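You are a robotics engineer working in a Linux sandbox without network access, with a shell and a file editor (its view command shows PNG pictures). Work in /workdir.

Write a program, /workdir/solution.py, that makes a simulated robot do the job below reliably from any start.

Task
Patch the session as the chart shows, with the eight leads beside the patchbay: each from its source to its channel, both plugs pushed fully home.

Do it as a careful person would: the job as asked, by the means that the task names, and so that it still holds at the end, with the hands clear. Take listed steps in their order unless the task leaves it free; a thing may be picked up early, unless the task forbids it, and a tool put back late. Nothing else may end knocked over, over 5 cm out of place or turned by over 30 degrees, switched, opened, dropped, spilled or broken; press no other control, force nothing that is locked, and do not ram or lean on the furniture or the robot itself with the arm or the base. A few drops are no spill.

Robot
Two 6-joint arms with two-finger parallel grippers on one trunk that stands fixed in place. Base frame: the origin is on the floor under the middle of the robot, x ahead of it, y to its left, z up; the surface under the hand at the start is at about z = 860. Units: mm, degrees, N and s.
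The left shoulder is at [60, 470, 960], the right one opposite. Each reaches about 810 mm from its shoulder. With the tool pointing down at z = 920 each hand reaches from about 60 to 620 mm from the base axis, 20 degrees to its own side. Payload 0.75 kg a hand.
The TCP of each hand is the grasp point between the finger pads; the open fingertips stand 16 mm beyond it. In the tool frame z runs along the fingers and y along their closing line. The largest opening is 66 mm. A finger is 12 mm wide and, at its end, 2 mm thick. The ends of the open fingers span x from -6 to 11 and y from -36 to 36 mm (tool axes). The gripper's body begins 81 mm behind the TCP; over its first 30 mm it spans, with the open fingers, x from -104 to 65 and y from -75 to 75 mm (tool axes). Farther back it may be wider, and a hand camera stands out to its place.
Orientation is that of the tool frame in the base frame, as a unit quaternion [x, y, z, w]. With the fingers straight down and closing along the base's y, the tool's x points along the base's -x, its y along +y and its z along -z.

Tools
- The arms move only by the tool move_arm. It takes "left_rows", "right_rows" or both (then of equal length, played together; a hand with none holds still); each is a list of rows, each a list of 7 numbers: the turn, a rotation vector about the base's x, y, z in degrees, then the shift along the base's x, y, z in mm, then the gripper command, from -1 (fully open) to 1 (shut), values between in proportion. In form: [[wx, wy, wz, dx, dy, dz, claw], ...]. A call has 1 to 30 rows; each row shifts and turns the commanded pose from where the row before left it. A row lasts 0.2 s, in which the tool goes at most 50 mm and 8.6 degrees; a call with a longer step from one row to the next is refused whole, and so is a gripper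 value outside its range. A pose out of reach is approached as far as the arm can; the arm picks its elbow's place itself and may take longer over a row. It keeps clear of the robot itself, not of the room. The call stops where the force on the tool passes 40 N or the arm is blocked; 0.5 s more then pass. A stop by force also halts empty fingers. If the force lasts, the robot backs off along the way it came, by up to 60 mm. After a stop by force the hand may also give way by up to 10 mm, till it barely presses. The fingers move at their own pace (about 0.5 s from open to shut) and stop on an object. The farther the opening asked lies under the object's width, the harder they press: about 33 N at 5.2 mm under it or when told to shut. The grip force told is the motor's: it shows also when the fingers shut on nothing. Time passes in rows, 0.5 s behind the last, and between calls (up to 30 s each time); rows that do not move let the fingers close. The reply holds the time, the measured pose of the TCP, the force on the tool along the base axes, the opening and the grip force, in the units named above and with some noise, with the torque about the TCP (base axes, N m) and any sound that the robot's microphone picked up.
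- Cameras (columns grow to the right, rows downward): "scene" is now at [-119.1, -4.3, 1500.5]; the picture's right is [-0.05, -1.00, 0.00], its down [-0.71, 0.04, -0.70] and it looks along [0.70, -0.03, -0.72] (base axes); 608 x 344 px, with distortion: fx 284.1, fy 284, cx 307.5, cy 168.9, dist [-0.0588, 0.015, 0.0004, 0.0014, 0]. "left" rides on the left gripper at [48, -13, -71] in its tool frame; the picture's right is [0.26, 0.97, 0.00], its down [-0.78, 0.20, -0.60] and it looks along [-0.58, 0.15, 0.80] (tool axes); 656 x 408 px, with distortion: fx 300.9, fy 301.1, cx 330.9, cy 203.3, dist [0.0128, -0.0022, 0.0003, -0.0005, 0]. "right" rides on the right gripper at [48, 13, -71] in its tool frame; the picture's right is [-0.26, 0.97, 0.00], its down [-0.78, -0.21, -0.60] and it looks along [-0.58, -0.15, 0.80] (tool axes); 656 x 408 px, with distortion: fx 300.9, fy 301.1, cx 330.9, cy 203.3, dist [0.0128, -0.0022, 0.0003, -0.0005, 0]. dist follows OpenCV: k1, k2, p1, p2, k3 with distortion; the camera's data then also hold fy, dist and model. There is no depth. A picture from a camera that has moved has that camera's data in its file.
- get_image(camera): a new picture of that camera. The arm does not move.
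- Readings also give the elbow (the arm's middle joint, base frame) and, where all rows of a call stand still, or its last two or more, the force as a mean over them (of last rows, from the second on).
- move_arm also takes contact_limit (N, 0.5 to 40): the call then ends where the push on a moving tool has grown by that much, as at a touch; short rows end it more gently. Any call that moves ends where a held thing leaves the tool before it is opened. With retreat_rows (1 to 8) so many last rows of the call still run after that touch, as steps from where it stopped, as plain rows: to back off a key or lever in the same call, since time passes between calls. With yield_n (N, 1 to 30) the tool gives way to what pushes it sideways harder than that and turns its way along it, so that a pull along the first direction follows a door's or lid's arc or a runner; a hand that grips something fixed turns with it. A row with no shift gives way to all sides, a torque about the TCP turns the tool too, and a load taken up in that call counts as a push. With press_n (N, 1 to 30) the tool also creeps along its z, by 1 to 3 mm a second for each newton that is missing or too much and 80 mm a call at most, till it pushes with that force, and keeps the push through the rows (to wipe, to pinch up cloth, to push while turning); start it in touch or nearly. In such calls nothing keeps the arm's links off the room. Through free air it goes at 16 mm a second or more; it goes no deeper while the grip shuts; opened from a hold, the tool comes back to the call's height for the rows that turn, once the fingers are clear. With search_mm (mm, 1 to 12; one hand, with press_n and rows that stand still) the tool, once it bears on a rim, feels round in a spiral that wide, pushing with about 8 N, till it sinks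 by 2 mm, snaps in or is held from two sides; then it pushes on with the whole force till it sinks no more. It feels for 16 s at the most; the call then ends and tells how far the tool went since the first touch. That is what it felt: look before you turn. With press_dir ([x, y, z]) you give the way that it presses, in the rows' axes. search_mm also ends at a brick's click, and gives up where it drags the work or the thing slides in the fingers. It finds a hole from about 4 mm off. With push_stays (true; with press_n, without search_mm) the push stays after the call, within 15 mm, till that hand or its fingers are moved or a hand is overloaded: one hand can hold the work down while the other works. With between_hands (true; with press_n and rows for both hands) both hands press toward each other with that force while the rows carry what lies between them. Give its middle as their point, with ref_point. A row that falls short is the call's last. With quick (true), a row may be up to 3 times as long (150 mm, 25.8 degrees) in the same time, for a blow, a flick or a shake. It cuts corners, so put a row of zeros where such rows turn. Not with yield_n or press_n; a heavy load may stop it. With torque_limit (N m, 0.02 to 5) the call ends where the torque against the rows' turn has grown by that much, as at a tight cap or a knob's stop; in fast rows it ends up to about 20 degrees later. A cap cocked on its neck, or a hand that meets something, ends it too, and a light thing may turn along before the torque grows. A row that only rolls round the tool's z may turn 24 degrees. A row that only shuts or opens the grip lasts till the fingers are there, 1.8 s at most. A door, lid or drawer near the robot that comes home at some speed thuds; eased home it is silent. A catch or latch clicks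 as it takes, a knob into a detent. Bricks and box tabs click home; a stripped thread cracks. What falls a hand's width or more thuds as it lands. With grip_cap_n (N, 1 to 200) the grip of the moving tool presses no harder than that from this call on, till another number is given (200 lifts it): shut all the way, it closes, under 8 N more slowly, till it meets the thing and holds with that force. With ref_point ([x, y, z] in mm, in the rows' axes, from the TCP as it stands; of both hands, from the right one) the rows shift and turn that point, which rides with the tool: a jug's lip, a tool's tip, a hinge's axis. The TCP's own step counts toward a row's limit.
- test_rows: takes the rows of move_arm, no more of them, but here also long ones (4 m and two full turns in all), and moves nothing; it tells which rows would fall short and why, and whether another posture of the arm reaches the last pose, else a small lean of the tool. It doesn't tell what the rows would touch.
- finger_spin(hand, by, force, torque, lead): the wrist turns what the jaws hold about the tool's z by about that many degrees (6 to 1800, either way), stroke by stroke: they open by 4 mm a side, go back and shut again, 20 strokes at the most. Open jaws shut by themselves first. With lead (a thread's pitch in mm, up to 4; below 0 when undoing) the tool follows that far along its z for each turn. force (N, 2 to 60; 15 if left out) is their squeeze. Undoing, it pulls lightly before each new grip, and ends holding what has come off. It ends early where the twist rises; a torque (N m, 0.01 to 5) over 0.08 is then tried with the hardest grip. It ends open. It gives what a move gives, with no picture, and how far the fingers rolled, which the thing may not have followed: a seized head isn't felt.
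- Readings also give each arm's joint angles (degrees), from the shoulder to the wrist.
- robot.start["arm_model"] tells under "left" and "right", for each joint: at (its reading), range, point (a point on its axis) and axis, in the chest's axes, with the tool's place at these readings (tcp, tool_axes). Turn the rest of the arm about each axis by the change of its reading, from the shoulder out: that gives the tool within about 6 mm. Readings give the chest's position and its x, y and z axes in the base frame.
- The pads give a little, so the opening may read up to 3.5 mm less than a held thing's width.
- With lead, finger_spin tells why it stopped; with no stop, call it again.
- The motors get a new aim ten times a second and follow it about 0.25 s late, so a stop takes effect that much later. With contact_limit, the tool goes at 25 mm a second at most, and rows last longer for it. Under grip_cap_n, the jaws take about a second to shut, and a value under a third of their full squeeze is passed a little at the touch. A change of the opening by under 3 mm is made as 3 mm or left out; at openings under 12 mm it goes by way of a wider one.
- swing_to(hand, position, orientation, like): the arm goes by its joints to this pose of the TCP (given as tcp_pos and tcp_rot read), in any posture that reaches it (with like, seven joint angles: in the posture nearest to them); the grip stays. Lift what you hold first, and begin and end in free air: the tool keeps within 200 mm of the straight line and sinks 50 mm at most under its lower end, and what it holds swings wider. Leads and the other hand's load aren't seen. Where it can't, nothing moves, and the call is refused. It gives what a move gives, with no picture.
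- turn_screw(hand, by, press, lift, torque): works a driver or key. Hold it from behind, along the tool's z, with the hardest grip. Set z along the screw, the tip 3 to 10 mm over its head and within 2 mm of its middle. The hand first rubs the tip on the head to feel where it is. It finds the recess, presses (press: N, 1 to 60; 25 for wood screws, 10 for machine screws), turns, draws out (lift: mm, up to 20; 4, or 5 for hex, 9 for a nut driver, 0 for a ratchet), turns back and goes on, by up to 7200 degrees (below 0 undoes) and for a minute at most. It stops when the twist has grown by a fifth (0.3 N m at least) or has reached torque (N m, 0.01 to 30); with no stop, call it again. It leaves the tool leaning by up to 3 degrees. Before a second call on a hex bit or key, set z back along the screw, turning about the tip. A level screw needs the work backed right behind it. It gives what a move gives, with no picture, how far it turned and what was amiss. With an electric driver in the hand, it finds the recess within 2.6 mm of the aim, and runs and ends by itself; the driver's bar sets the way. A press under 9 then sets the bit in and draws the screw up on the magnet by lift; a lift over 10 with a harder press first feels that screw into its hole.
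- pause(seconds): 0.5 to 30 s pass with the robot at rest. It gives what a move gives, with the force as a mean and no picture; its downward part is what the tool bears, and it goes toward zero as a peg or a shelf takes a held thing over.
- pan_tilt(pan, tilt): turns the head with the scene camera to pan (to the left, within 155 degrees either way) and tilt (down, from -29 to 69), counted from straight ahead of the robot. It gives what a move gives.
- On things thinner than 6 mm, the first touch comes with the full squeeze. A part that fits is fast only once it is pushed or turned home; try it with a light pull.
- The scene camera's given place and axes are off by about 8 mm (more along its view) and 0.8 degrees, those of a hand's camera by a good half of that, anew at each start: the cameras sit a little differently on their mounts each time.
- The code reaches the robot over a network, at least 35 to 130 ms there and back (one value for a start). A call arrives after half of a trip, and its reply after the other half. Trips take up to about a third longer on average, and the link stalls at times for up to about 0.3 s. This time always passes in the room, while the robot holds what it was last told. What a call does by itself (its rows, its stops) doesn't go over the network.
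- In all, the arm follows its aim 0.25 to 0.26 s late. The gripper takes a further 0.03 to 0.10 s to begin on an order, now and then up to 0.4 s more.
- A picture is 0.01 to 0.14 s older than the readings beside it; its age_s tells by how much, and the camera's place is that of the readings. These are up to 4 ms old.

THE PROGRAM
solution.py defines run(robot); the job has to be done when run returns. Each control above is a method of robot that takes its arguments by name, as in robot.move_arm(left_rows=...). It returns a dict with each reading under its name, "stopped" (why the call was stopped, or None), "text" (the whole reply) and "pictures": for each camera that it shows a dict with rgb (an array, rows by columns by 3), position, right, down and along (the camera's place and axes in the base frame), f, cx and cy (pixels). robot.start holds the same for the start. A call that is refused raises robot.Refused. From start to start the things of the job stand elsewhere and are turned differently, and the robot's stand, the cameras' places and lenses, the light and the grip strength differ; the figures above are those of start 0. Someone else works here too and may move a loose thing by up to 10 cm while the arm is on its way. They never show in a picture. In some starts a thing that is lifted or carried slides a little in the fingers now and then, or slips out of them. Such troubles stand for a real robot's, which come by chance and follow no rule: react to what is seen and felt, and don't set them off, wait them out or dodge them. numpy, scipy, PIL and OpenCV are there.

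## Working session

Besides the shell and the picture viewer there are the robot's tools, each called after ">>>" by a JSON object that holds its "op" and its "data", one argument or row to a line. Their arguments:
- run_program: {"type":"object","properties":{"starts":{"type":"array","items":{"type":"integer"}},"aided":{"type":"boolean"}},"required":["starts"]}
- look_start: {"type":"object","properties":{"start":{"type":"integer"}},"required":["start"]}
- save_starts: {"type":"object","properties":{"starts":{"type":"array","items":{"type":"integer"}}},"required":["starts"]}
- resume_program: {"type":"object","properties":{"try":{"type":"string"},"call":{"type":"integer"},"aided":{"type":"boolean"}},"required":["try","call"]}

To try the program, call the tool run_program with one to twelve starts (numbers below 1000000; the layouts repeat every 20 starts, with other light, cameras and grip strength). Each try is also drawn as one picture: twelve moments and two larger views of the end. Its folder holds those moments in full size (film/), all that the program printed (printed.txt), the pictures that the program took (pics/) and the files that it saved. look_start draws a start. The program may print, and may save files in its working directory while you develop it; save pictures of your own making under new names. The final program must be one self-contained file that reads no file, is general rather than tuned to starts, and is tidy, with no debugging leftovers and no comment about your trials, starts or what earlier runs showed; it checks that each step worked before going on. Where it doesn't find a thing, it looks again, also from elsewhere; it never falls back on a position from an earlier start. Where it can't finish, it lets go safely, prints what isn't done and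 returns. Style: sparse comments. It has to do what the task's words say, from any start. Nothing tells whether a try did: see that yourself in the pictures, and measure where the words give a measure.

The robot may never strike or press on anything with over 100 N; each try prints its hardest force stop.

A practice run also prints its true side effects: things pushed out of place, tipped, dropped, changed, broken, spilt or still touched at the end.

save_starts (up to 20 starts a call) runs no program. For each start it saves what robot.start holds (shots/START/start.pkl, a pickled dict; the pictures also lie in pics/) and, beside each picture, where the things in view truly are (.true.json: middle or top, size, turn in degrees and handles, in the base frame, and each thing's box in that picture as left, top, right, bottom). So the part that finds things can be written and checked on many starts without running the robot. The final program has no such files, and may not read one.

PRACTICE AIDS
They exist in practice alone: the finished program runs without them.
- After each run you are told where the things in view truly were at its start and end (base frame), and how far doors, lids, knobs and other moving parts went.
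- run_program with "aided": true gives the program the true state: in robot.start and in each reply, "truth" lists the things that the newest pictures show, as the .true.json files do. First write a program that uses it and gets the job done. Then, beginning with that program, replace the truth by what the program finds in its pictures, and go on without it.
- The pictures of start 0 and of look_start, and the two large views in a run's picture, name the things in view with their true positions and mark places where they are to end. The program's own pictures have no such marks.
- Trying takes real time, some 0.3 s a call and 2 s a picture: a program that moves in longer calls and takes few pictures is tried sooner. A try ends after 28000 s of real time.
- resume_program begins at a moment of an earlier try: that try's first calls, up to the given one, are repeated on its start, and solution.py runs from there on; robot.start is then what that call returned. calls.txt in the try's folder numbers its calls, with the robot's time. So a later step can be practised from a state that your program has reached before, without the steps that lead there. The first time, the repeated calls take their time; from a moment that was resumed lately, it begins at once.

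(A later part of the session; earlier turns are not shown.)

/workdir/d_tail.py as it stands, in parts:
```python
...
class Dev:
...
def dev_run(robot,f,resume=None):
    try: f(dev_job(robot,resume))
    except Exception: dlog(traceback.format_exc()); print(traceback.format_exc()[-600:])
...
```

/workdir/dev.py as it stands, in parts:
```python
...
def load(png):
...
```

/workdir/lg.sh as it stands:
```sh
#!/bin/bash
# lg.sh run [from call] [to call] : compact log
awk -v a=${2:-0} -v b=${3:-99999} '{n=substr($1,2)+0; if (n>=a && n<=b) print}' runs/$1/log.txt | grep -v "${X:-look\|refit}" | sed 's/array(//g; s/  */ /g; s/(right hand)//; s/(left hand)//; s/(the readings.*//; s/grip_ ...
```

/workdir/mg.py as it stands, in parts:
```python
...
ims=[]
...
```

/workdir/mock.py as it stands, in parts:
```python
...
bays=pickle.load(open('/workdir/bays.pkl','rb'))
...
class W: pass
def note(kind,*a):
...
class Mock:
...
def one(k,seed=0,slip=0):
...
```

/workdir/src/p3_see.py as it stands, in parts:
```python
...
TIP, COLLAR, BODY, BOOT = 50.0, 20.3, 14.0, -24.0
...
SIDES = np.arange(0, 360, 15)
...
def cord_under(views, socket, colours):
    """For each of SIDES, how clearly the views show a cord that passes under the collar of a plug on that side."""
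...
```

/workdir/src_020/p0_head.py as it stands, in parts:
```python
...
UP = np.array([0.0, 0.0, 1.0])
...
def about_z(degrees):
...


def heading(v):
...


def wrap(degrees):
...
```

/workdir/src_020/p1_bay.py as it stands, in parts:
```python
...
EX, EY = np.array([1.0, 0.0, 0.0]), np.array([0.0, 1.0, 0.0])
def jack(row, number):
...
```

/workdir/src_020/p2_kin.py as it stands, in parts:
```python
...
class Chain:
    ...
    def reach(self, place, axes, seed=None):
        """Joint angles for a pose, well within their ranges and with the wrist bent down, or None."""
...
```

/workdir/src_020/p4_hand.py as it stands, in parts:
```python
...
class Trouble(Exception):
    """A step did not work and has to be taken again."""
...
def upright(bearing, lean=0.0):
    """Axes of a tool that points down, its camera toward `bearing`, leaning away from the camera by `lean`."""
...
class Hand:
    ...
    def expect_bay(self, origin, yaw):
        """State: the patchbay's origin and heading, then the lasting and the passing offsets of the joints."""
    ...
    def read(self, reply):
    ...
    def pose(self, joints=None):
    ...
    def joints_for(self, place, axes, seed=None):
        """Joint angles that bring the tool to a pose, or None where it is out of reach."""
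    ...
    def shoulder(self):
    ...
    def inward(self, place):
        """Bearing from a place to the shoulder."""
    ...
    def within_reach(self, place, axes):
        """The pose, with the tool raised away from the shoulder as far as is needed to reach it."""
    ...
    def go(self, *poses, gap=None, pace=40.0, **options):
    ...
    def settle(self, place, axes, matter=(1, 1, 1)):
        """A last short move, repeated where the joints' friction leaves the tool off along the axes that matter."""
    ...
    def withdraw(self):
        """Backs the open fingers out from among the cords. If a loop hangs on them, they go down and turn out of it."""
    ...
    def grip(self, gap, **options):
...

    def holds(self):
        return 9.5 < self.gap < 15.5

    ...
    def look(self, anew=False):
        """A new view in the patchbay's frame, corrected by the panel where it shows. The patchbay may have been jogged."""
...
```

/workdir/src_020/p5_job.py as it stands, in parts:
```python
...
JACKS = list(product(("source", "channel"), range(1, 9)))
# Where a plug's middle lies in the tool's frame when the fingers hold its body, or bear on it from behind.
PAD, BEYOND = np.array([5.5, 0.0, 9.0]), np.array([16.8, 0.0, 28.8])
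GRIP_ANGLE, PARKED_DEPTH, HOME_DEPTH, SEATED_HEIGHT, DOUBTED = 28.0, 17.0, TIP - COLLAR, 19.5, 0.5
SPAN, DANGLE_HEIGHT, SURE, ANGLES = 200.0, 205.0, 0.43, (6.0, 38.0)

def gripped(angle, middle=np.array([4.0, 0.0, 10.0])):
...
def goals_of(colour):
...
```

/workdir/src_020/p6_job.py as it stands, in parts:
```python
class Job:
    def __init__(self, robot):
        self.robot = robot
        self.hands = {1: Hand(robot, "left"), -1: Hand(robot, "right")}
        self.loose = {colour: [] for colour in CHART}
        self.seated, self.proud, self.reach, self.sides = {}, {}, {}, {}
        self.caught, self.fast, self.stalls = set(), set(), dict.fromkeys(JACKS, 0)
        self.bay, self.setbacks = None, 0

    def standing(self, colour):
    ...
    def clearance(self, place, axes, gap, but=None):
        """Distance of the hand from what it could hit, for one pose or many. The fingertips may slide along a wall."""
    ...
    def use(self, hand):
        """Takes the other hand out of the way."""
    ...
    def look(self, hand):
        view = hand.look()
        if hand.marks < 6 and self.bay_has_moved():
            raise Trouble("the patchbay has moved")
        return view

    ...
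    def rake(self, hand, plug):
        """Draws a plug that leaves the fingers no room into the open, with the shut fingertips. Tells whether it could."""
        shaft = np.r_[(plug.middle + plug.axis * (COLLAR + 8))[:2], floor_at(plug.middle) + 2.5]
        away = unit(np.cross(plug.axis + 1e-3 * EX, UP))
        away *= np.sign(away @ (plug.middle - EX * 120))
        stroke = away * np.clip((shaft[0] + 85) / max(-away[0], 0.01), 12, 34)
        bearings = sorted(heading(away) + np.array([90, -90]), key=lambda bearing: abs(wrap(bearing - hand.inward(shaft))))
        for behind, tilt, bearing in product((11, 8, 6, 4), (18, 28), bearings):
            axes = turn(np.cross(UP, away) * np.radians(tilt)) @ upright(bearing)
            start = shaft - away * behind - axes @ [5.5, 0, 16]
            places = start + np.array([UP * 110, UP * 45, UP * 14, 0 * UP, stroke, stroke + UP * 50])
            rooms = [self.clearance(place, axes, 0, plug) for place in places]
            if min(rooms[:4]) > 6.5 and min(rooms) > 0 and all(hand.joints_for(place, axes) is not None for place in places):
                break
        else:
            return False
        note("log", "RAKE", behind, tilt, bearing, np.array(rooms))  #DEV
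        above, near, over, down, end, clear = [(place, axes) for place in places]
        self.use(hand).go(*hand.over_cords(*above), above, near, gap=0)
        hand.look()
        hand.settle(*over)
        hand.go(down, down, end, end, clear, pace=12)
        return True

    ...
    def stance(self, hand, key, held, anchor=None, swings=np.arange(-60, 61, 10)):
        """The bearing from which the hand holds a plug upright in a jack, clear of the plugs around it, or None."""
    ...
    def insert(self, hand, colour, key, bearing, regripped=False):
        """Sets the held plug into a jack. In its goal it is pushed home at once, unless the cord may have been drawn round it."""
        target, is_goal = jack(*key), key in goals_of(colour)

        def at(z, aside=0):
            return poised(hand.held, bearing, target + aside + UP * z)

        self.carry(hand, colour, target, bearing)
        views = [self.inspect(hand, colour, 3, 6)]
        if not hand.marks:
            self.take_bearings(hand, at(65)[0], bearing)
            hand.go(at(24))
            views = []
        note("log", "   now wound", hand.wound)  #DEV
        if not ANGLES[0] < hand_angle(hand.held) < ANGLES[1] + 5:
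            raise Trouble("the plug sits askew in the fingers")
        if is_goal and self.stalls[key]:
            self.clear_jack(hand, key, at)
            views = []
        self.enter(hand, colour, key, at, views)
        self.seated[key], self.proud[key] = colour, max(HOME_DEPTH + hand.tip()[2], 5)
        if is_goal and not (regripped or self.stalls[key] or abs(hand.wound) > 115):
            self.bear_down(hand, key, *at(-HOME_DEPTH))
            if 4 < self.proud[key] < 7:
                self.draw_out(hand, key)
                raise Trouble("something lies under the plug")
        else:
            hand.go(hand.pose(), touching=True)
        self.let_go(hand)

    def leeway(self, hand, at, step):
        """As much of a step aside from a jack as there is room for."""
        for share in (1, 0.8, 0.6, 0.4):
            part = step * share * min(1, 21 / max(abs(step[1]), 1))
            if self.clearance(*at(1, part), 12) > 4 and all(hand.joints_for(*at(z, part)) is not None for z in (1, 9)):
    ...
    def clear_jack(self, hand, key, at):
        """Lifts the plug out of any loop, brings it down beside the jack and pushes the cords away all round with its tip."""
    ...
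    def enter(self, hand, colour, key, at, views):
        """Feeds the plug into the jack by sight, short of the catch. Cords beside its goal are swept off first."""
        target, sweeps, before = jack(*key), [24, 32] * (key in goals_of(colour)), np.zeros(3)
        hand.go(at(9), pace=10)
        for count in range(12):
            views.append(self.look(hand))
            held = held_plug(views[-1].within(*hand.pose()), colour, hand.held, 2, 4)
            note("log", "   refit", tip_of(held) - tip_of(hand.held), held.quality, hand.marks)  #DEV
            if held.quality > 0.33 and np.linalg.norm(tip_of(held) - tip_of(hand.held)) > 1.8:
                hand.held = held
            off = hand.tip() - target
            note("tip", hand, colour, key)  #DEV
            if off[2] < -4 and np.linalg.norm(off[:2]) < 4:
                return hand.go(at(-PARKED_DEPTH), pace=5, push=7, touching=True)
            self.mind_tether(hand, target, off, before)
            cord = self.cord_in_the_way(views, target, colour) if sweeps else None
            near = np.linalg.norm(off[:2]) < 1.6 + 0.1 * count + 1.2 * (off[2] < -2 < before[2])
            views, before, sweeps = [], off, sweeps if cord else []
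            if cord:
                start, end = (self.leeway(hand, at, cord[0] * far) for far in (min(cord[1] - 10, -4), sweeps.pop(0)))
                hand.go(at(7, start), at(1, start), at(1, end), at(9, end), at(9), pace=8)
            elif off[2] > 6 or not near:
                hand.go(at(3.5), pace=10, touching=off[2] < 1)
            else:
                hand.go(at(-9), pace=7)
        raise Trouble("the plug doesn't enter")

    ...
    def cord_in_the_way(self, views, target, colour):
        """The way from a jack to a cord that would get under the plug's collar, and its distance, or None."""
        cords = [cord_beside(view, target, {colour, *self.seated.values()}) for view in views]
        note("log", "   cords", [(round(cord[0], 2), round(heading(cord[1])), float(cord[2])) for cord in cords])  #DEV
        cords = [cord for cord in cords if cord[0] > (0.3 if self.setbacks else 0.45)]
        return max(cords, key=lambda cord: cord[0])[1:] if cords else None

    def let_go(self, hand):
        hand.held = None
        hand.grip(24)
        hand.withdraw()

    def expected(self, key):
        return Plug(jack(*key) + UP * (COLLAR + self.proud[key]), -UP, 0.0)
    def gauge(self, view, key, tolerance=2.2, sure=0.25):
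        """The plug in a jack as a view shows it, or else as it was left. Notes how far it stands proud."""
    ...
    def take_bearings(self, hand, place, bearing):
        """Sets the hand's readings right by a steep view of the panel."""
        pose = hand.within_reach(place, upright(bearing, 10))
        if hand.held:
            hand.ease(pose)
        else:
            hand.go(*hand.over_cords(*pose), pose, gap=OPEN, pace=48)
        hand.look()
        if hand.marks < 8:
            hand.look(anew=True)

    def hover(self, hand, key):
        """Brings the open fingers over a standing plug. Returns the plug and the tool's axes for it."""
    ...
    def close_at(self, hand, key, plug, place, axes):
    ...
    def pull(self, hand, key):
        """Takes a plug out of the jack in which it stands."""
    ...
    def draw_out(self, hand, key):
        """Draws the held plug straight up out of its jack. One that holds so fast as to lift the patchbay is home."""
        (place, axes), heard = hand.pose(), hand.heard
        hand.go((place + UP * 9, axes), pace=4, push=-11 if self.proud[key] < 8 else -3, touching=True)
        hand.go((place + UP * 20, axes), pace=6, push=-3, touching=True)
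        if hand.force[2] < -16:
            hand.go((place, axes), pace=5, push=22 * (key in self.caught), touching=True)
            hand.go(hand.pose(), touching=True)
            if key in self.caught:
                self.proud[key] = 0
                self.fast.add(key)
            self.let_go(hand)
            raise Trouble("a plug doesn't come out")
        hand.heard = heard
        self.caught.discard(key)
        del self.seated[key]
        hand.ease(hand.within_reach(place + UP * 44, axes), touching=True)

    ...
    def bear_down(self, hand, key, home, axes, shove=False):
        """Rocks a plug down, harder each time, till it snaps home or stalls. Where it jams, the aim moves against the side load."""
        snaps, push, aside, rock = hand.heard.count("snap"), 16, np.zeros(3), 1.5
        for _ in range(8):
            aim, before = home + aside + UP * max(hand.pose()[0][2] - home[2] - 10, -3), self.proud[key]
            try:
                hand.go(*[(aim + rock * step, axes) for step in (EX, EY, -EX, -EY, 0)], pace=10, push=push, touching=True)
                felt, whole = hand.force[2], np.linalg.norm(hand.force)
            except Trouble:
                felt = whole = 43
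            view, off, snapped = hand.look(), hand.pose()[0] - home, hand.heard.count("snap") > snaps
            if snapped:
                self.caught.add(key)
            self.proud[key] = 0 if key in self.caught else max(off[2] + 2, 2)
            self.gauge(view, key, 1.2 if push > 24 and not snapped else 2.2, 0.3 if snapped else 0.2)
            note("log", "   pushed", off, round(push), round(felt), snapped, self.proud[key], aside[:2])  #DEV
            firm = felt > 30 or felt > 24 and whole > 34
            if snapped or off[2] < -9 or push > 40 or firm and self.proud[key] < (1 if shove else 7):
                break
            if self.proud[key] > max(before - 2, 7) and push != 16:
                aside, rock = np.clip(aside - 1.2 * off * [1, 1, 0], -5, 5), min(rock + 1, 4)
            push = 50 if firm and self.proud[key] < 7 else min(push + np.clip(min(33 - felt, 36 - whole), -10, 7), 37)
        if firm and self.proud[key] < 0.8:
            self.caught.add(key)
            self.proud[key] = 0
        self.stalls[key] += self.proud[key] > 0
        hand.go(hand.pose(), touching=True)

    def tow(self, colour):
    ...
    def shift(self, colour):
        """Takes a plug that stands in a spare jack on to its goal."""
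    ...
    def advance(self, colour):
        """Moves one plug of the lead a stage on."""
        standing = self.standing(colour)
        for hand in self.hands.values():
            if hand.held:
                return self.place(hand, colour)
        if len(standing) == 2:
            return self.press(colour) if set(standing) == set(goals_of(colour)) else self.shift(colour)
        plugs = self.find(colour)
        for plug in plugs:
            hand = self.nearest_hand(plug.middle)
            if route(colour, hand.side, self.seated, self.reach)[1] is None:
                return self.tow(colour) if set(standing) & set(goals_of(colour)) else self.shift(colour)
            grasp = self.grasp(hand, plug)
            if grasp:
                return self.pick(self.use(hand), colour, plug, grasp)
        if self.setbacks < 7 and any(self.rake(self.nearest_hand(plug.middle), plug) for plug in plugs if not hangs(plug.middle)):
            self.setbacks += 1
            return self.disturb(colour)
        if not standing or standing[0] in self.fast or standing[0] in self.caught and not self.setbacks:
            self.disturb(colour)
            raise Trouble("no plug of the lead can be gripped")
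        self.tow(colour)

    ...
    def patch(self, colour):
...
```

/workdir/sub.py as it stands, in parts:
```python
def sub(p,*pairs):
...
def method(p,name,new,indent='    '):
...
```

```bash
cd /workdir && cat > ed4.py <<'E'
from sub import *
import re
P='/workdir/src/p6_job.py'
sub(P,('''        self.caught, self.fast, self.stalls = set(), set(), dict.fromkeys(JACKS, 0)
''','''        self.caught, self.fast, self.stalls = set(), set(), dict.fromkeys(JACKS, 0)
        self.raked = {key: [] for key in JACKS}
'''),
('''        if is_goal and self.stalls[key]:
            self.clear_jack(hand, key, at)
            views = []
''',''),
('''            self.bear_down(hand, key, *at(-HOME_DEPTH))
            if 4 < self.proud[key] < 7:
                self.draw_out(hand, key)
                raise Trouble("something lies under the plug")
        else:
            hand.go(hand.pose(), touching=True)
        self.let_go(hand)
''','''            self.bear_down(hand, key, *at(-HOME_DEPTH))
        else:
            hand.go(hand.pose(), touching=True)
            hand.let_go()
'''),
('''        target, sweeps, before = jack(*key), [24, 32] * (key in goals_of(colour)), np.zeros(3)''','''        target, sweep, before = jack(*key), key in goals_of(colour), np.zeros(3)'''),
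('''target, colour) if sweeps else None''','''target, colour) if sweep else None'''),
('''views, before, sweeps = [], off, sweeps if cord else []''','''views, before, sweep = [], off, False'''),
('''(min(cord[1] - 10, -4), sweeps.pop(0))''','''(min(cord[1] - 10, -4), 26)'''),
('''if cord[0] > (0.3 if self.setbacks else 0.45)]''','''if cord[0] > 0.45 and cord[2] < 8]'''),
('''    def let_go(self, hand):
        hand.held = None
        hand.grip(24)
        hand.withdraw()

''',''),
('''            self.let_go(hand)
            raise Trouble("a plug doesn't come out")''','''            hand.let_go()
            raise Trouble("a plug doesn't come out")'''),
('''            if key in self.caught:
                self.proud[key] = 0
                self.fast.add(key)
''','''            self.fast.add(key)
'''),
('''        self.stalls[key] += self.proud[key] > 0
        hand.go(hand.pose(), touching=True)
''','''        hand.go(hand.pose(), touching=True)
        hand.held = None
        hand.grip(24)
        self.gauge(hand.look(), key, 2.4, 0.3)
        self.stalls[key] += self.proud[key] > 0
        hand.withdraw()
'''),
('''"""Rocks a plug down, harder each time, till it snaps home or stalls. Where it jams, the aim moves against the side load."""''',
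 '''"""Rocks a plug down, harder each time, till it snaps home or stalls. Where it jams, the aim moves against the side load.

        It is gauged again with the fingers open, since a cord under its collar gives way to the push."""'''),
('''        if len(standing) == 2:
            return self.press(colour) if set(standing) == set(goals_of(colour)) else self.shift(colour)
''','''        stalled = any(self.proud[key] and 0 < self.stalls[key] < 4 for key in standing if key in goals_of(colour))
        if stalled or set(standing) == set(goals_of(colour)):
            return self.press(colour)
        if len(standing) == 2:
            return self.shift(colour)
'''))
method(P,'clear_jack','@@@')
s=open(P).read().replace('@@@\n\n',''); open(P,'w').write(s)
method(P,'press','''
    def raking(self, hand, key, way):
        """How the fingertips best pass on both sides of a plug, toward `way`: the tool's axes, places and opening, or None."""
        options, liked = [], (0, 25, -25)[len(self.raked[key]) % 3]
        for aside, flip, lean in product(range(-90, 91, 15), (0, 180), range(-24, 25, 8)):
            ahead, gap = about_z(aside) @ way, 17 if abs(aside) < 50 else 24
            axes = upright(heading(ahead) + flip, lean)
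            tilt, foot = -axes[:, 2] @ ahead, jack(*key) - axes @ FINGERTIP
            start, end = (foot + ahead * far + UP * 5.5 * abs(tilt) for far in (-9, 26 - 38 * tilt))
            places = np.array([start + UP * 75, start + UP * 38, start + UP * 20, start, end, end + way * (15 + abs(aside) / 6) + UP * 12])
            room = min(self.clearance(np.linspace(start, end, 4), axes, gap, key).min(),
                       self.clearance(np.linspace(*places[-2:], 3), axes, 2).min())
            cost = ((aside - liked) / 40) ** 2 + max(5 * tilt, -12 * tilt) + 0.6 * max(3 - room, 0)
            options.append((cost + abs(wrap(heading(axes[:, 0]) - hand.inward(foot))) / 180, axes, places, gap))
        for cost, axes, places, gap in sorted(options, key=lambda option: option[0])[:120]:
            if all(hand.joints_for(place, axes) is not None for place in places):
                note("log", "raking", cost, heading(way), heading(places[4] - places[3]), "bearing", heading(axes[:, 0]), "lean", np.degrees(axes[:2, 2]), gap)  #DEV
                return axes, places, gap
        return None

    def unpinch(self, hand, key):
        """Draws a cord out from under a plug's collar: rakes it clear, grips it and pulls. Tells whether there was one."""
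        socket, views = jack(*key), []
        for bearing in hand.inward(socket) + np.array([-35, 35]):
            views.append(self.take_bearings(hand, socket - upright(bearing, 10) @ [-10, 0, 115], bearing))
        self.gauge(views[-1], key, sure=0.33)
        scores = cord_under(views, socket, set(self.seated.values()))
        note("log", "   under", SIDES[scores.argmax()], scores.max(), (scores * 10).round().astype(int))  #DEV
        if not 0 < self.proud[key] < 7 or scores.max() < 0.25 and self.stalls[key] < 3:
            return False
        for side in self.raked[key]:
            scores = scores - 0.15 * np.clip(np.cos(np.radians(SIDES - side)) * 3, 0, 1)
        self.raked[key].append(SIDES[scores.argmax()])
        plan = self.raking(hand, key, about_z(self.raked[key][-1]) @ EX)
        if plan is None:
            return False
        axes, places, gap = plan
        above, near, beside, start, end, clear = [(place, axes) for place in places]
        hand.go(hand.within_reach(places[0] + UP * 25, axes), above, gap=28)
        self.look(hand)
        hand.go(near, pace=20)
        hand.settle(*beside)
        hand.grip(gap)
        hand.go(start, start, pace=7, push=4)
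        hand.look()  #DEV
        hand.go(end, end, pace=8, push=4, touching=True)
        hand.look()  #DEV
        hand.grip(0)
        hand.look()  #DEV
        if hand.gap < 9:
            hand.go(clear, clear, pace=6, touching=True)
            hand.look()  #DEV
            hand.go(hand.pose(), touching=True)
        hand.let_go()
        return True

    def press(self, colour):
        """Pushes a standing plug home: the fingers shut on its boot and bear on its body. One that jams is taken out."""
        keys = [key for key in self.standing(colour) if self.proud[key] and key in goals_of(colour)]
        key, hand = min(((key, self.hands[side]) for key in keys for side in self.reach[key]),
                        key=lambda pair: np.linalg.norm(pair[1].pose()[0] - jack(*pair[0])) - 1000 * bool(self.stalls[pair[0]]))
        self.use(hand)
        unpinched = self.stalls[key] and self.proud[key] < 7 and self.unpinch(hand, key)
        plug, axes = self.hover(hand, key)
        if not self.proud[key]:
            return hand.withdraw()
        self.close_at(hand, key, plug, plug.middle - axes @ BEYOND + UP * 4, axes)
        if hand.gap < 1:
            raise Trouble("the fingers missed the plug")
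        note("log", "closed at", hand.pose()[0] + hand.pose()[1] @ BEYOND - plug.middle, "gap", hand.gap)  #DEV
        shove = self.stalls[key] and not unpinched or self.stalls[key] > 2
        self.bear_down(hand, key, jack(*key) + UP * COLLAR - axes @ BEYOND, axes, shove)
        if self.proud[key] and self.stalls[key] > 1:
            if self.proud[key] > 7 or self.stalls[key] % 6 == 0:
                self.pull(hand, key)
            raise Trouble("the plug doesn't go home")
''')
sub(P,('''        hand.look()
        if hand.marks < 8:
            hand.look(anew=True)
''','''        view = hand.look()
        return view if hand.marks >= 8 else hand.look(anew=True)
'''),
('''"""Sets the hand's readings right by a steep view of the panel."""''','''"""Sets the hand's readings right by a steep view of the panel, and returns it."""'''),
('''axes @ [5.5, 0, 16]''','''axes @ FINGERTIP'''))
sub('/workdir/src/p5_job.py',('''PAD, BEYOND = np.array([5.5, 0.0, 9.0]), np.array([16.8, 0.0, 28.8])
''','''PAD, BEYOND = np.array([5.5, 0.0, 9.0]), np.array([16.8, 0.0, 28.8])
FINGERTIP = np.array([5.5, 0.0, 16.0])
'''))
sub('/workdir/src/p4_hand.py',('''    def holds(self):''','''    def let_go(self):
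        self.held = None
        self.grip(24)
        self.withdraw()

    def holds(self):'''))
E
cp -r src src_020b && python3 ed4.py && sed -n 60,140p mock.py && cat src/p2_kin.py
```

```text
_path=Hand.path
def path(h,*a): h.robot.path=_path(h,*a); return h.robot.path
Hand.path=path
class FV:
    def __init__(s,h): s.h=h; s.place=h.pose()[0]+h.pose()[1]@h.mount.place
    def within(s,*a): return s
    def at(s,*a): return s
def look(h,anew=False): h.marks=30; W.clock+=.5; return FV(h)
Hand.look=Hand.snap=look
def find_bay(*a,**k): return W.r.o,W.r.yaw,.8
def mount_shift(*a): return np.zeros(3)
def white_of(v): return 0
def loose_plugs(v,c,around,within): return [Plug(p[0].copy(),p[1].copy(),.55) for p in W.r.plugs[c] if not p[2] and np.linalg.norm((p[0]-around)[:2])<min(within,130)]
def cord_beside(*a): return 0.0,EX,0.0
def held_plug(v,c,*a): H=W.r.hold[v.h.name]; return Plug(H[2],H[3],.5) if H else Plug(PAD,UP,.1)
def standing_plug(v,c,t):
    for p in W.r.plugs[c]:
        if p[2] and np.allclose(jack(*p[2]),t): return Plug(p[0].copy(),-UP,.5)
    return Plug(t,-UP,.05)
def one(k,seed=0,slip=0):
    W.clock=0; W.calls=0; W.dips=[]; W.r=Mock(k,np.random.default_rng(seed+k),slip); job=W.job=Job(W.r); t=time.time()
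    if hasattr(job,'work'): job.work()
    else:
        job.set_out(); job.plan()
        for c in job.order: job.patch(c)
    ok=all({p[2] for p in W.r.plugs[c]}==set(goals_of(c)) for c in CHART)
    print(k,'OK' if ok else 'FAIL',sum(map(job.done,CHART)),'clock',round(W.clock),'calls',W.calls,'cpu',round(time.time()-t),W.dips,flush=True)
if __name__=='__main__':
    VERB='v' in sys.argv; slip=.03 if 's' in sys.argv else 0
    for k in [int(a) for a in sys.argv[1:] if a.isdigit()]: one(k,0,slip)


JOINTS = [0, 1, 3, 4, 5, 6]


class Chain:
    """Kinematics of one arm, in the base frame."""

    def __init__(self, model, chest, chest_axes):
        frame = np.array(chest_axes, float).T
        self.zero = np.radians(np.array(model["at"])[JOINTS])
        self.limits = np.radians(np.array(model["range"])[JOINTS])
        self.points = np.array(model["point"])[JOINTS] @ frame.T + chest
        self.axes = [unit(frame @ axis) for axis in np.array(model["axis"])[JOINTS]]
        self.tcp = frame @ model["tcp"] + chest
        self.tool = Rotation.from_matrix(frame @ np.array(model["tool_axes"]).T).as_matrix()
        shoulder, elbow, _, wrist = self.points[1:5]
        self.wrist = self.tool.T @ (wrist - self.tcp)
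        self.span = np.linalg.norm(elbow - shoulder) + np.linalg.norm(wrist - elbow) - 8

    def forward(self, joints):
        """Place and axes of the tool, and the Jacobian."""
        spin, shift, points, axes = np.eye(3), np.zeros(3), [], []
        for point, axis, angle in zip(self.points, self.axes, joints - self.zero):
            points.append(spin @ point + shift)
            axes.append(spin @ axis)
            step = cv2.Rodrigues(axis * angle)[0]
            shift = shift + spin @ (point - step @ point)
            spin = spin @ step
        place = spin @ self.tcp + shift
        return place, spin @ self.tool, np.vstack([np.cross(axes, place - np.array(points)).T, np.array(axes).T])

    def solve(self, place, axes, joints):
        """Joint angles for a pose, found from the given ones on, and how far they fall short in mm."""
        scale = np.array([1, 1, 1, 200, 200, 200])
        for _ in range(40):
            now, now_axes, jacobian = self.forward(joints)
            miss = np.r_[place - now, turn_of(axes @ now_axes.T)] * scale
            if np.linalg.norm(miss) < 0.01:
                break
            jacobian = jacobian * scale[:, None]
            step = np.linalg.solve(jacobian.T @ jacobian + 25 * np.eye(6), jacobian.T @ miss)
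            joints = joints + step * min(1, 0.4 / np.abs(step).max())
        return joints, float(np.linalg.norm(miss))

    def reach(self, place, axes, seed=None):
        """Joint angles for a pose, well within their ranges and with the wrist bent down, or None."""
        arm = place + axes @ self.wrist - self.points[1]
        if np.linalg.norm(arm) > self.span:
            return None
        if seed is None:
            waist = self.axes[0][2] * np.radians(heading(arm))
            seed = np.array([waist, 0.2, 1.3, 0.0, 1.3, 0.0])
            seed[5] = turn_of(axes @ self.forward(seed)[1].T) @ self.forward(seed)[2][3:, 5]
        joints, miss = self.solve(place, axes, seed)
        joints = np.radians(wrap(np.degrees(joints)))
        inside = np.all(np.abs(joints - self.limits.mean(1)) < np.diff(self.limits).ravel() / 2 - 0.07)
        return joints if miss < 0.5 and inside and abs(joints[3]) < 2.3 else None
```

```bash
cd /workdir && python3 - <<'E'
from sub import *
P='/workdir/src/p6_job.py'
sub(P,('''            self.fast.add(key)
''','''            if key in self.caught:
                self.proud[key] = max(self.proud[key], DOUBTED)
                self.fast.add(key)
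'''),('''Draws the held plug straight up out of its jack. One that holds so fast as to lift the patchbay is home.''','''Draws the held plug straight up out of its jack. One that holds so fast as to lift the patchbay is left there.'''),
('''        self.gauge(views[-1], key, sure=0.33)
''',''),('''if not 0 < self.proud[key] < 7 or scores.max() < 0.25 and''','''if scores.max() < 0.25 and'''),
('''self.stalls[key] and self.proud[key] < 7 and self.unpinch''','''self.stalls[key] and 1.8 < self.proud[key] < 7 and self.unpinch'''))
E
cat > t59.py <<'E'
import mock; from mock import *
k=int(sys.argv[1]); W.clock=0; W.calls=0; W.r=Mock(k,np.random.default_rng(0),0); job=W.job=Job(W.r)
for h in job.hands.values(): h.expect_bay(*bays[k][:2])
print(bays[k][:2])
job.seated={key:'red' for key in JACKS}; job.proud={key:0 for key in JACKS}
L=[]
mock.note=lambda *a: L.append(a) if a[0]=='log' else None
for key in list(job.seated)[::1]:
    if key[1] not in (1,3,5,8): continue
    reach={s for s,h in job.hands.items() if job.stance(h,key,gripped(26),swings=np.zeros(1)) is not None}
    for s in reach:
        o=[]; t=time.time()
        for side in range(0,360,45):
            L.clear(); p=job.raking(job.hands[s],key,about_z(side)@EX)
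            o.append('none' if p is None else f"{L[0][2]:.1f}/{wrap(L[0][4]-side):.0f}/b{L[0][6]:.0f}/{np.linalg.norm(L[0][8]):.0f}")
        print(key[0][0],key[1],s,' '.join(o),round((time.time()-t)/8,1))
E
python3 t59.py 4; python3 t59.py 18 | head -8
```

```text
(array([309.2,  44.2, 910. ]), -2.0)
s 1 1 3.1/0/b0/8 0.6/15/b60/0 0.3/0/b90/0 0.0/0/b135/0 0.8/0/b-0/0 0.5/0/b-135/0 1.8/-45/b45/0 1.5/-15/b120/0 0.5
s 3 1 3.0/0/b0/8 2.0/0/b45/0 1.7/45/b135/0 0.0/0/b135/0 0.7/0/b-0/0 0.5/0/b45/0 1.7/-45/b45/0 1.5/-15/b120/0 0.5
s 3 -1 none none none none none 6.6/30/b75/23 6.2/-15/b75/23 8.1/-60/b75/23 0.5
s 5 1 3.0/0/b0/8 2.0/0/b45/0 1.7/45/b135/0 0.1/0/b135/0 0.7/0/b-0/0 0.4/0/b45/0 1.7/-45/b45/0 2.5/0/b-45/0 0.5
s 5 -1 4.2/0/b0/16 4.5/-15/b30/16 5.5/0/b-90/16 3.1/45/b180/16 2.1/30/b30/8 1.7/-15/b30/8 3.5/-45/b45/8 4.2/-30/b-75/16 0.5
s 8 1 11.8/90/b-90/23 7.3/60/b105/23 5.1/60/b-30/23 3.0/15/b-30/23 3.4/-30/b-30/23 8.1/-75/b-30/23 none none 0.5
s 8 -1 2.9/-60/b120/0 1.4/15/b-120/0 1.7/45/b-45/0 0.4/0/b-45/0 0.7/0/b-0/0 0.1/0/b-135/0 0.2/0/b-90/0 0.5/-15/b-60/0 0.5
c 1 1 0.3/0/b180/0 0.5/0/b45/0 0.2/0/b90/0 0.0/0/b135/0 0.3/0/b180/0 0.5/0/b45/0 1.3/45/b135/0 0.0/0/b135/0 0.4
c 3 1 0.3/0/b180/0 0.4/0/b45/0 1.7/45/b135/0 0.1/0/b135/0 0.3/0/b180/0 0.4/0/b45/0 1.3/45/b135/0 0.1/0/b135/0 0.4
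c 3 -1 none none none 6.3/75/b30/23 3.4/30/b30/23 2.9/-15/b30/23 4.7/-45/b-135/23 6.5/-30/b105/23 0.4
c 5 1 0.3/0/b180/0 0.4/0/b45/0 1.7/45/b135/0 0.1/0/b135/0 0.3/0/b180/0 0.4/0/b45/0 1.4/45/b135/0 0.1/0/b135/0 0.4
c 5 -1 0.4/0/b180/0 2.5/0/b45/8 2.8/60/b150/0 0.4/0/b-45/0 0.6/-15/b165/0 0.9/0/b45/0 1.9/45/b135/0 0.6/15/b-30/0 0.5
c 8 1 6.3/-15/b-15/23 5.7/45/b-90/16 4.4/0/b-90/16 2.4/15/b150/23 2.8/-30/b150/23 5.0/-60/b-15/23 6.3/0/b-90/23 6.4/15/b-30/23 0.5
c 8 -1 0.3/0/b180/0 0.1/0/b-135/0 1.4/-45/b-135/0 0.4/0/b-45/0 0.3/0/b180/0 0.1/0/b-135/0 0.1/0/b-90/0 0.4/0/b-45/0 0.5
(array([ 305.5, -127.1,  910. ]), -4.0)
s 1 1 3.0/0/b0/8 1.2/15/b60/8 0.9/0/b90/8 0.7/0/b135/8 1.0/0/b180/8 0.4/0/b45/0 2.2/-45/b-135/0 2.6/0/b135/8 0.5
s 1 -1 3.0/0/b0/8 2.6/0/b45/8 2.5/0/b90/8 0.8/-15/b120/0 1.1/0/b180/8 1.0/-15/b-150/8 2.9/-45/b-135/8 3.6/-15/b120/8 0.5
s 3 1 6.9/-30/b-30/23 6.9/45/b90/23 4.8/45/b135/23 3.0/15/b-30/23 3.4/-30/b-30/23 5.0/-60/b-15/23 none 7.3/0/b-45/23 0.5
s 3 -1 3.0/0/b0/8 1.4/15/b-120/0 1.7/45/b-45/0 0.4/0/b-45/0 0.7/0/b-0/0 0.1/0/b-135/0 1.7/-45/b-135/0 2.0/0/b-45/0 0.5
s 5 -1 3.0/0/b0/8 1.4/15/b-120/0 1.7/45/b-45/0 0.4/0/b-45/0 0.7/0/b-0/0 0.0/0/b-135/0 1.7/-45/b-135/0 2.0/0/b-45/0 0.5
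s 8 -1 2.8/-60/b120/0 1.5/15/b-120/0 1.8/45/b-45/0 0.5/0/b135/0 0.8/0/b-0/0 0.0/0/b-135/0 0.3/0/b-90/0 0.5/0/b135/0 0.5
c 1 1 0.3/0/b180/0 0.4/0/b45/0 0.2/0/b90/0 0.1/0/b135/0 0.3/0/b180/0 0.4/0/b45/0 1.3/45/b135/0 0.1/0/b135/0 0.5
```

```bash
cd /workdir && python3 - <<'E'
from sub import *
P='/workdir/src/p6_job.py'
sub(P,('''        key, hand = min(((key, self.hands[side]) for key in keys for side in self.reach[key]),
                        key=lambda pair: np.linalg.norm(pair[1].pose()[0] - jack(*pair[0])) - 1000 * bool(self.stalls[pair[0]]))
''','''        key, hand = min(((key, self.hands[side]) for key in keys for side in self.reach[key]), key=cost)
'''),('''        keys = [key for key in self.standing(colour) if self.proud[key] and''','''        def cost(pair):
            key, hand = pair
            return not self.stalls[key], np.linalg.norm((hand.shoulder() if self.stalls[key] else hand.pose()[0]) - jack(*key))

        keys = [key for key in self.standing(colour) if self.proud[key] and'''))
E
cat > e3.py <<'E'
def exp(job):
    Dev.most=3; Dev.until=544+190
    job.patch('yellow')
    print(job.proud,job.stalls)
def run(robot): dev_run(robot,exp,resume='020_start24/ck_0480')
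E
python3 mk.py e3.py && python3 mock.py 0 2>&1 | tail -3; sed -n '479,482p' runs/020_start24/calls.txt | cut -c1-150
```

```text
0 OK 8 clock 1195 calls 714 cpu 21 [(1, 25, -168), (1, 0, -168), (1, 25, 168), (6, -63, 57), (1, 25, 168), (1, -63, -19), (1, 25, 168), (1, 25, 169), (1, 25, 168), (1, 25, 168), (1, -30, 168), (1, 25, -168), (1, 25, -168), (1, 25, -168), (1, 25, -168), (1, 25, -168), (1, 0, -168)]
479 542.5 s move_arm
480 544.3 s move_arm
481 545.6 s move_arm
482 545.7 s get_image
```

>>> {"op": "resume_program", "data": {
  "try": "020_start24",
  "call": 480,
  "aided": true
}}

```text
start 24: the program ran to its end; ended at 692 s after 136 calls; force stops 2, the hardest at 40 N; side effects: none; picture: runs/021_start24/film.png
truly, at the start (base frame, mm): red patch lead middle [444.0, 290.0, 904.0]; red patch plug middle [361.0, 303.0, 866.0], turned 89.0 degrees; red patch plug middle [360.0, 267.0, 866.0], turned 89.0 degrees; blue patch lead middle [394.0, -187.0, 863.0]; blue patch plug middle [290.0, -161.0, 866.0], turned 86.0 degrees; blue patch plug middle [287.0, -197.0, 866.0], turned 86.0 degrees; yellow patch lead middle [503.0, 395.0, 863.0]; yellow patch plug middle [418.0, 461.0, 866.0], turned 62.0 degrees; yellow patch plug middle [401.0, 430.0, 866.0], turned 62.0 degrees; green patch lead middle [406.0, -323.0, 863.0]; green patch plug middle [300.0, -305.0, 866.0], turned 91.0 degrees; green patch plug middle [300.0, -341.0, 866.0], turned 91.0 degrees; orange patch lead middle [354.0, 332.0, 863.0]; orange patch plug middle [247.0, 346.0, 866.0], turned 90.0 degrees; orange patch plug middle [247.0, 310.0, 866.0], turned 90.0 degrees; white patch lead middle [407.0, -252.0, 863.0]
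truly, at the end (base frame, mm): red patch lead middle [314.0, 130.0, 941.0]; red patch plug middle [272.0, 104.0, 916.0], turned -166.0 degrees; red patch plug middle [330.0, 182.0, 916.0], turned 47.0 degrees; blue patch lead middle [262.0, 173.0, 945.0]; blue patch plug middle [331.0, 144.0, 916.0], turned 127.0 degrees; blue patch plug middle [270.0, 180.0, 918.0], turned 110.0 degrees; yellow patch lead middle [293.0, 38.0, 938.0]; yellow patch plug middle [332.0, 105.0, 916.0], turned -6.0 degrees; yellow patch plug middle [275.0, 28.0, 919.0], turned 82.0 degrees; green patch lead middle [406.0, -323.0, 863.0]; green patch plug middle [300.0, -305.0, 866.0], turned 91.0 degrees; green patch plug middle [300.0, -341.0, 866.0], turned 91.0 degrees; orange patch lead middle [298.0, 14.0, 941.0]; orange patch plug middle [335.0, 30.0, 917.0], turned -10.0 degrees; orange patch plug middle [277.0, -48.0, 916.0], turned -178.0 degrees; white patch lead middle [407.0, -253.0, 863.0]
ption, another exception occurred:

Traceback (most recent call last):
  File "solution.py", line 1860, in dev_run
    try: f(dev_job(robot,resume))
         ~^^^^^^^^^^^^^^^^^^^^^^^
  File "solution.py", line 1866, in exp
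    job.patch('yellow')
    ~~~~~~~~~^^^^^^^^^^
  File "solution.py", line 1724, in patch
    note("log", "TROUBLE", trouble)  #DEV
    ~~~~^^^^^^^^^^^^^^^^^^^^^^^^^^^
  File "solution.py", line 1808, in note
    if Dev.troubles>=Dev.most: raise RuntimeError('enough troubles')
                               ^^^^^^^^^^^^^^^^^^^^^^^^^^^^^^^^^^^^^
RuntimeError: enough troubles
```

```bash
cd /workdir; X="look\|refit\|tight" W=150 ./lg.sh 021_start24 480 560
```

```text
[481 546] mv l 5 [ 337.4 139.7 1023.6] F [ 0.9 -2.6 3.6] gap 65.5 0.1 
[483 549] mv l 13 [ 312.1 122.3 1022.4] F [ 1.9 -2.4 3.6] gap 65.5 0.0 
[484 549] under 105 0.68 [2 2 3 1 4 5 6 7 6 2 1 1 1 1 1 2 2 2 1 1 1 1 1 2]
[484 549] raking 0.05 105.0 135.0 bearing 135.0 lean [ 0. -0.] 17
[485 552] mv l 6 [348.8 100.3 999.9] F [ 0.6 -0.9 4.7] gap 27.6 0.0 
[487 553] mv l 2 [349.9 102.9 964.8] F [ 1.3 -1.2 4.3] gap 27.6 0.2 
[488 554] mv l 2 [349.4 100.6 945.8] F [ 2.5 -2.9 3.7] gap 27.6 0.0 
[489 555] mv l 1 [348. 100.2 943.9] F [-2.7 4. 0.5] gap 16.6 0.0 
[490 557] mv l 4 [349.9 100.7 929.5] F [ 1.1 -2. 15.4] gap 16.6 0.1 
[492 559] mv l 6 [337.2 115.3 930.2] F [ 24.9 -28.8 -1.1] gap 16.4 0.1 
[494 560] mv l 1 [335. 116. 929.9] F [ 21.1 -23.1 0.2] gap 10.7 33.1 
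[496 561] mv l 1 [332.5 113.5 930.5] F [ 18.7 -21.1 -2.9] gap 23.4 0.0 
[497 563] mv l 5 [ 319.5 127.9 1048.9] F [-7. 8.6 -5.6] gap 23.7 0.2 
[498 564] mv l 4 [ 277.6 125.4 1050.4] F [ 7.2 -9.3 4.1] gap 66.0 0.1 
[500 566] mv l 3 [315.1 126.6 994.7] F [ 5. -9.6 1.9] gap 28.1 0.0 
[501 566] standing yellow (S, 3) [-0.2 -0.5 2.1] [ 0.5 -0.2] q 0.51 ([331.0, 110.0, 919.0], 0)
[502 567] mv l 3 [330.2 120.5 975.5] F [ 0. -0.8 3.1] gap 28.1 0.0 
[503 568] mv l 1 [338.5 114.6 966.9] F [-6.9 8.6 -1.5] gap 28.1 0.1 
[504 569] mv l 1 [341.7 114.7 967.6] F [-2.1 4.4 1. ] gap 1.3 32.9 
[504 569] closed at [3.5 0.5 4. ] gap 1.3
[505 570] mv l 5 [341.9 114. 963.4] F [ 1.8 -2.2 15. ] gap 1.3 33.1 snap 
[506 570] standing yellow (S, 3) [ 0. -0. -2.2] [-0.8 0.6] q 0.46 ([331.0, 110.0, 916.0], 0)
[506 570] pushed [ 5.1 -3.2 3.3] 16 15 True 0 [0. 0.]
[507 572] mv l 1 [341.6 114.3 963.9] F [-2.7 2.7 0. ] gap 1.3 33.6 
[508 573] mv l 1 [341. 115. 963.6] F [-2.1 1.3 -4. ] gap 24.4 0.0 
[509 573] standing yellow (S, 3) [-0.1 -0.1 -1.4] [-0.3 0.1] q 0.5 ([331.0, 110.0, 916.0], 0)
[510 574] mv l 5 [ 308. 126.2 1055.6] F [-0.4 0.8 -6.7] gap 24.4 0.1 
[510 574] == point yellow {c1: bl0, s2: bl0, s1: re0, c3: re0, s5: or0, c7: or0, s3: ye0, c5: ye11}
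[511 576] mv l 7 [ 288.2 68.6 1045. ] F [-7.4 11.5 -5.3] gap 65.5 0.0 
[513 578] mv l 3 [268.5 63. 997.8] F [ 6.4 -9.7 1.4] gap 27.6 0.0 
[514 578] standing yellow (C, 5) [-0.8 -0.4 12.9] [ 0.8 -0. ] q 0.44 ([274.0, 32.0, 929.0], 1)
[515 580] mv l 3 [273.8 45.6 984.8] F [-4.9 10.5 -2.5] gap 27.6 0.1 
[516 580] mv l 1 [276.7 37.6 979.7] F [-4.3 10.2 -1.5] gap 27.6 0.0 
[517 581] mv l 1 [276.6 36.6 980. ] F [-1.8 6.2 0.2] gap 6.2 32.2 
[517 581] closed at [ 0. -0.9 5.3] gap 6.2
[518 583] mv l 6 [277.3 36.8 976.5] F [-0.8 1.9 14. ] gap 6.2 32.5 
[519 583] standing yellow (C, 5) [-0.7 -1.4 9.5] [0.4 0.9] q 0.46 ([273.0, 32.0, 927.0], 1)
[519 583] pushed [-0.3 -2.8 15.4] 16 14 False 10.62 [0. 0.]
[520 585] mv l 6 [277.1 38. 968.9] F [ 4.5 -7.6 23.9] gap 6.2 33.0 
[521 585] standing yellow (C, 5) [-0.3 -0.9 2. ] [0.1 0.3] q 0.46 ([273.0, 33.0, 919.0], 0)
[521 585] pushed [-0. -1.9 7.8] 23 24 False 3.13 [0. 0.]
[522 588] mv l 6 [277.8 37.7 963.5] F [ 4.4 -10.9 32. ] gap 6.2 32.9 
[523 588] standing yellow (C, 5) [ 0. -0.9 1.8] [-0.7 0.4] q 0.41 ([273.0, 33.0, 919.0], 1)
[523 588] pushed [ 0.4 -1.8 2.4] 30 32 False 2.95 [0. 0.]
[524 589] mv l 2 [277. 38.4 963.3] F [ 3. -4.5 0. ] gap 6.2 32.8 
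[525 590] mv l 1 [276.4 37.8 964.1] F [-0.4 -0.3 0.8] gap 24.2 0.2 
[526 590] standing yellow (C, 5) [-0.4 -0.3 2.6] [ 0.1 -0.5] q 0.46 ([273.0, 33.0, 919.0], 0)
[527 592] mv l 5 [ 258.4 68.8 1057.8] F [ 0.8 -0.3 -5.9] gap 24.2 0.0 
[527 592] == point yellow {c1: bl0, s2: bl0, s1: re0, c3: re0, s5: or0, c7: or0, s3: ye0, c5: ye4}
[528 594] mv l 6 [ 278.5 67.3 1022.4] F [-8.1 9.1 -4.4] gap 66.0 0.1 
[530 597] mv l 12 [ 251.3 56.2 1025.8] F [ 5.1 -10.4 4.6] gap 66.0 0.2 
[531 597] under 330 0.83 [2 1 1 1 0 1 1 1 0 1 3 6 6 5 2 1 1 1 1 1 2 8 8 7]
[531 597] raking 0.66 -30.0 -0.0 bearing -0.0 lean [-0. 0.] 17
[532 603] mv l 22 [ 258.7 38.4 1000.1] F [ 5.4 -13. 4.2] gap 28.1 0.2 
[534 604] mv l 2 [260.5 37.3 967.3] F [ 6. -14.4 2.7] gap 28.1 0.0 
[535 605] mv l 2 [264.2 40.4 945.3] F [ 1. -1.5 3.3] gap 28.1 0.1 
[536 606] mv l 1 [262.8 39.2 944.5] F [-5. 11.6 -2.2] gap 28.1 0.1 
[537 607] mv l 1 [261.5 36.9 947.6] F [-2.8 7.9 -3.1] gap 28.1 0.1 
[538 608] mv l 1 [260.7 35.8 947.6] F [ 0.7 2.9 -1.2] gap 16.9 0.1 
[539 609] mv l 5 [260.7 37.2 930.2] F [ 1.8 -2.3 17.2] gap 17.2 0.2 
[541 611] mv l 6 [264.1 34.7 930.5] F [-21.8 25.7 13. ] gap 16.6 0.1 
[543 613] mv l 1 [263.6 37.7 931. ] F [-0.5 1.3 0.9] gap 10.7 30.7 stopped in row 1 : the force on the tool passed its limit at 40 N 
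[545 614] mv l 1 [264.7 39.9 931.6] F [-2.3 5.1 2.7] gap 22.6 0.1 
[546 616] mv l 5 [ 268.8 30.9 1058.2] F [-7.9 17.2 -7.5] gap 23.7 0.1 
[547 620] mv l 16 [ 289.5 69.1 1047.2] F [ 5.9 -11.9 3.5] gap 66.0 0.1 
[549 621] mv l 3 [265.8 63.1 997.2] F [ 6. -9.7 1.9] gap 28.1 0.0 
[550 621] standing yellow (C, 5) [-0.4 -0.4 3.2] [0.1 0.1] q 0.43 ([273.0, 32.0, 920.0], 1)
[551 622] mv l 3 [273.4 45.3 976.2] F [-4.4 9.9 -1.2] gap 28.1 0.1 
[552 623] mv l 1 [275.8 37.3 968.9] F [-2.9 9.9 -1.2] gap 28.1 0.0 
[553 624] mv l 1 [276. 36.7 969.1] F [-2.3 6.9 0.4] gap 6.2 33.3 
[553 624] closed at [ 0. -0.2 4.3] gap 6.2
[554 626] mv l 6 [277.5 36.1 967.2] F [-0.7 -1.9 19.3] gap 6.2 32.8 
[555 626] standing yellow (C, 5) [-0.5 -0.6 3.5] [0.4 0.3] q 0.44 ([273.0, 32.0, 920.0], 1)
[555 626] pushed [ 0.6 -3.2 6.3] 16 19 False 4.59 [0. 0.]
[556 628] mv l 5 [277.9 36.4 964.3] F [ 2.1 -4.6 25.3] gap 6.2 32.8 
[557 628] standing yellow (C, 5) [-0.3 -0.5 3.1] [0.1 0.3] q 0.45 ([273.0, 32.0, 919.0], 1)
[557 628] pushed [ 0.8 -3.1 3.5] 23 25 False 4.18 [0. 0.]
[558 630] mv l 5 [277.8 36.6 963.5] F [ 2.2 -5.6 32.7] gap 6.2 32.7 
[559 630] standing yellow (C, 5) [ 0.3 -1.1 1.4] [-1.1 0.9] q 0.43 ([273.0, 32.0, 919.0], 1)
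[559 630] pushed [ 0.9 -2.7 2.4] 30 33 False 2.49 [0. 0.]
[560 631] mv l 2 [277.3 36.8 963.4] F [ 2.1 -1. 1.5] gap 6.2 32.6 
```

```bash
cd /workdir && R=runs/021_start24/im; python3 mg.py v/a.png 3 0.85 $R/0486_l.png $R/0491_l.png $R/0493_l.png $R/0495_l.png $R/0529_l.png $R/0531_l.png $R/0533_l.png $R/0540_l.png $R/0542_l.png; X="refit\|tight" W=130 ./lg.sh 021_start24 486 496 | grep look;  X="refit\|tight" W=130 ./lg.sh 021_start24 533 545 | grep look
```

```text
[486 552] look l [39.4 45.8 89.1] marks (7, 22) reach 16.0 moved [ 0.2 -0. -0.2]
[495 560] look l [26.8 60.1 19.9] marks (3, 22) reach 16.0 moved [ 1.3 -1.3 -0.8]
[533 603] look l [-48.9 -19.1 88.8] marks (14, 7) reach 12.0 moved [-0.1 -2. -0. ]
[540 609] look l [-47. -19.5 19.2] marks (9, 9) reach 11.0 moved [-0.1 -1.2 -0.6]
[542 611] look l [-44.3 -21.6 19.4] marks (7, 11) reach 7.0 moved [-0.1 0.5 0.1]
[544 613] look l [-44.1 -19. 19.8] marks (7, 11) reach 5.0 moved [ 0.2 -0.7 -0.3]
```

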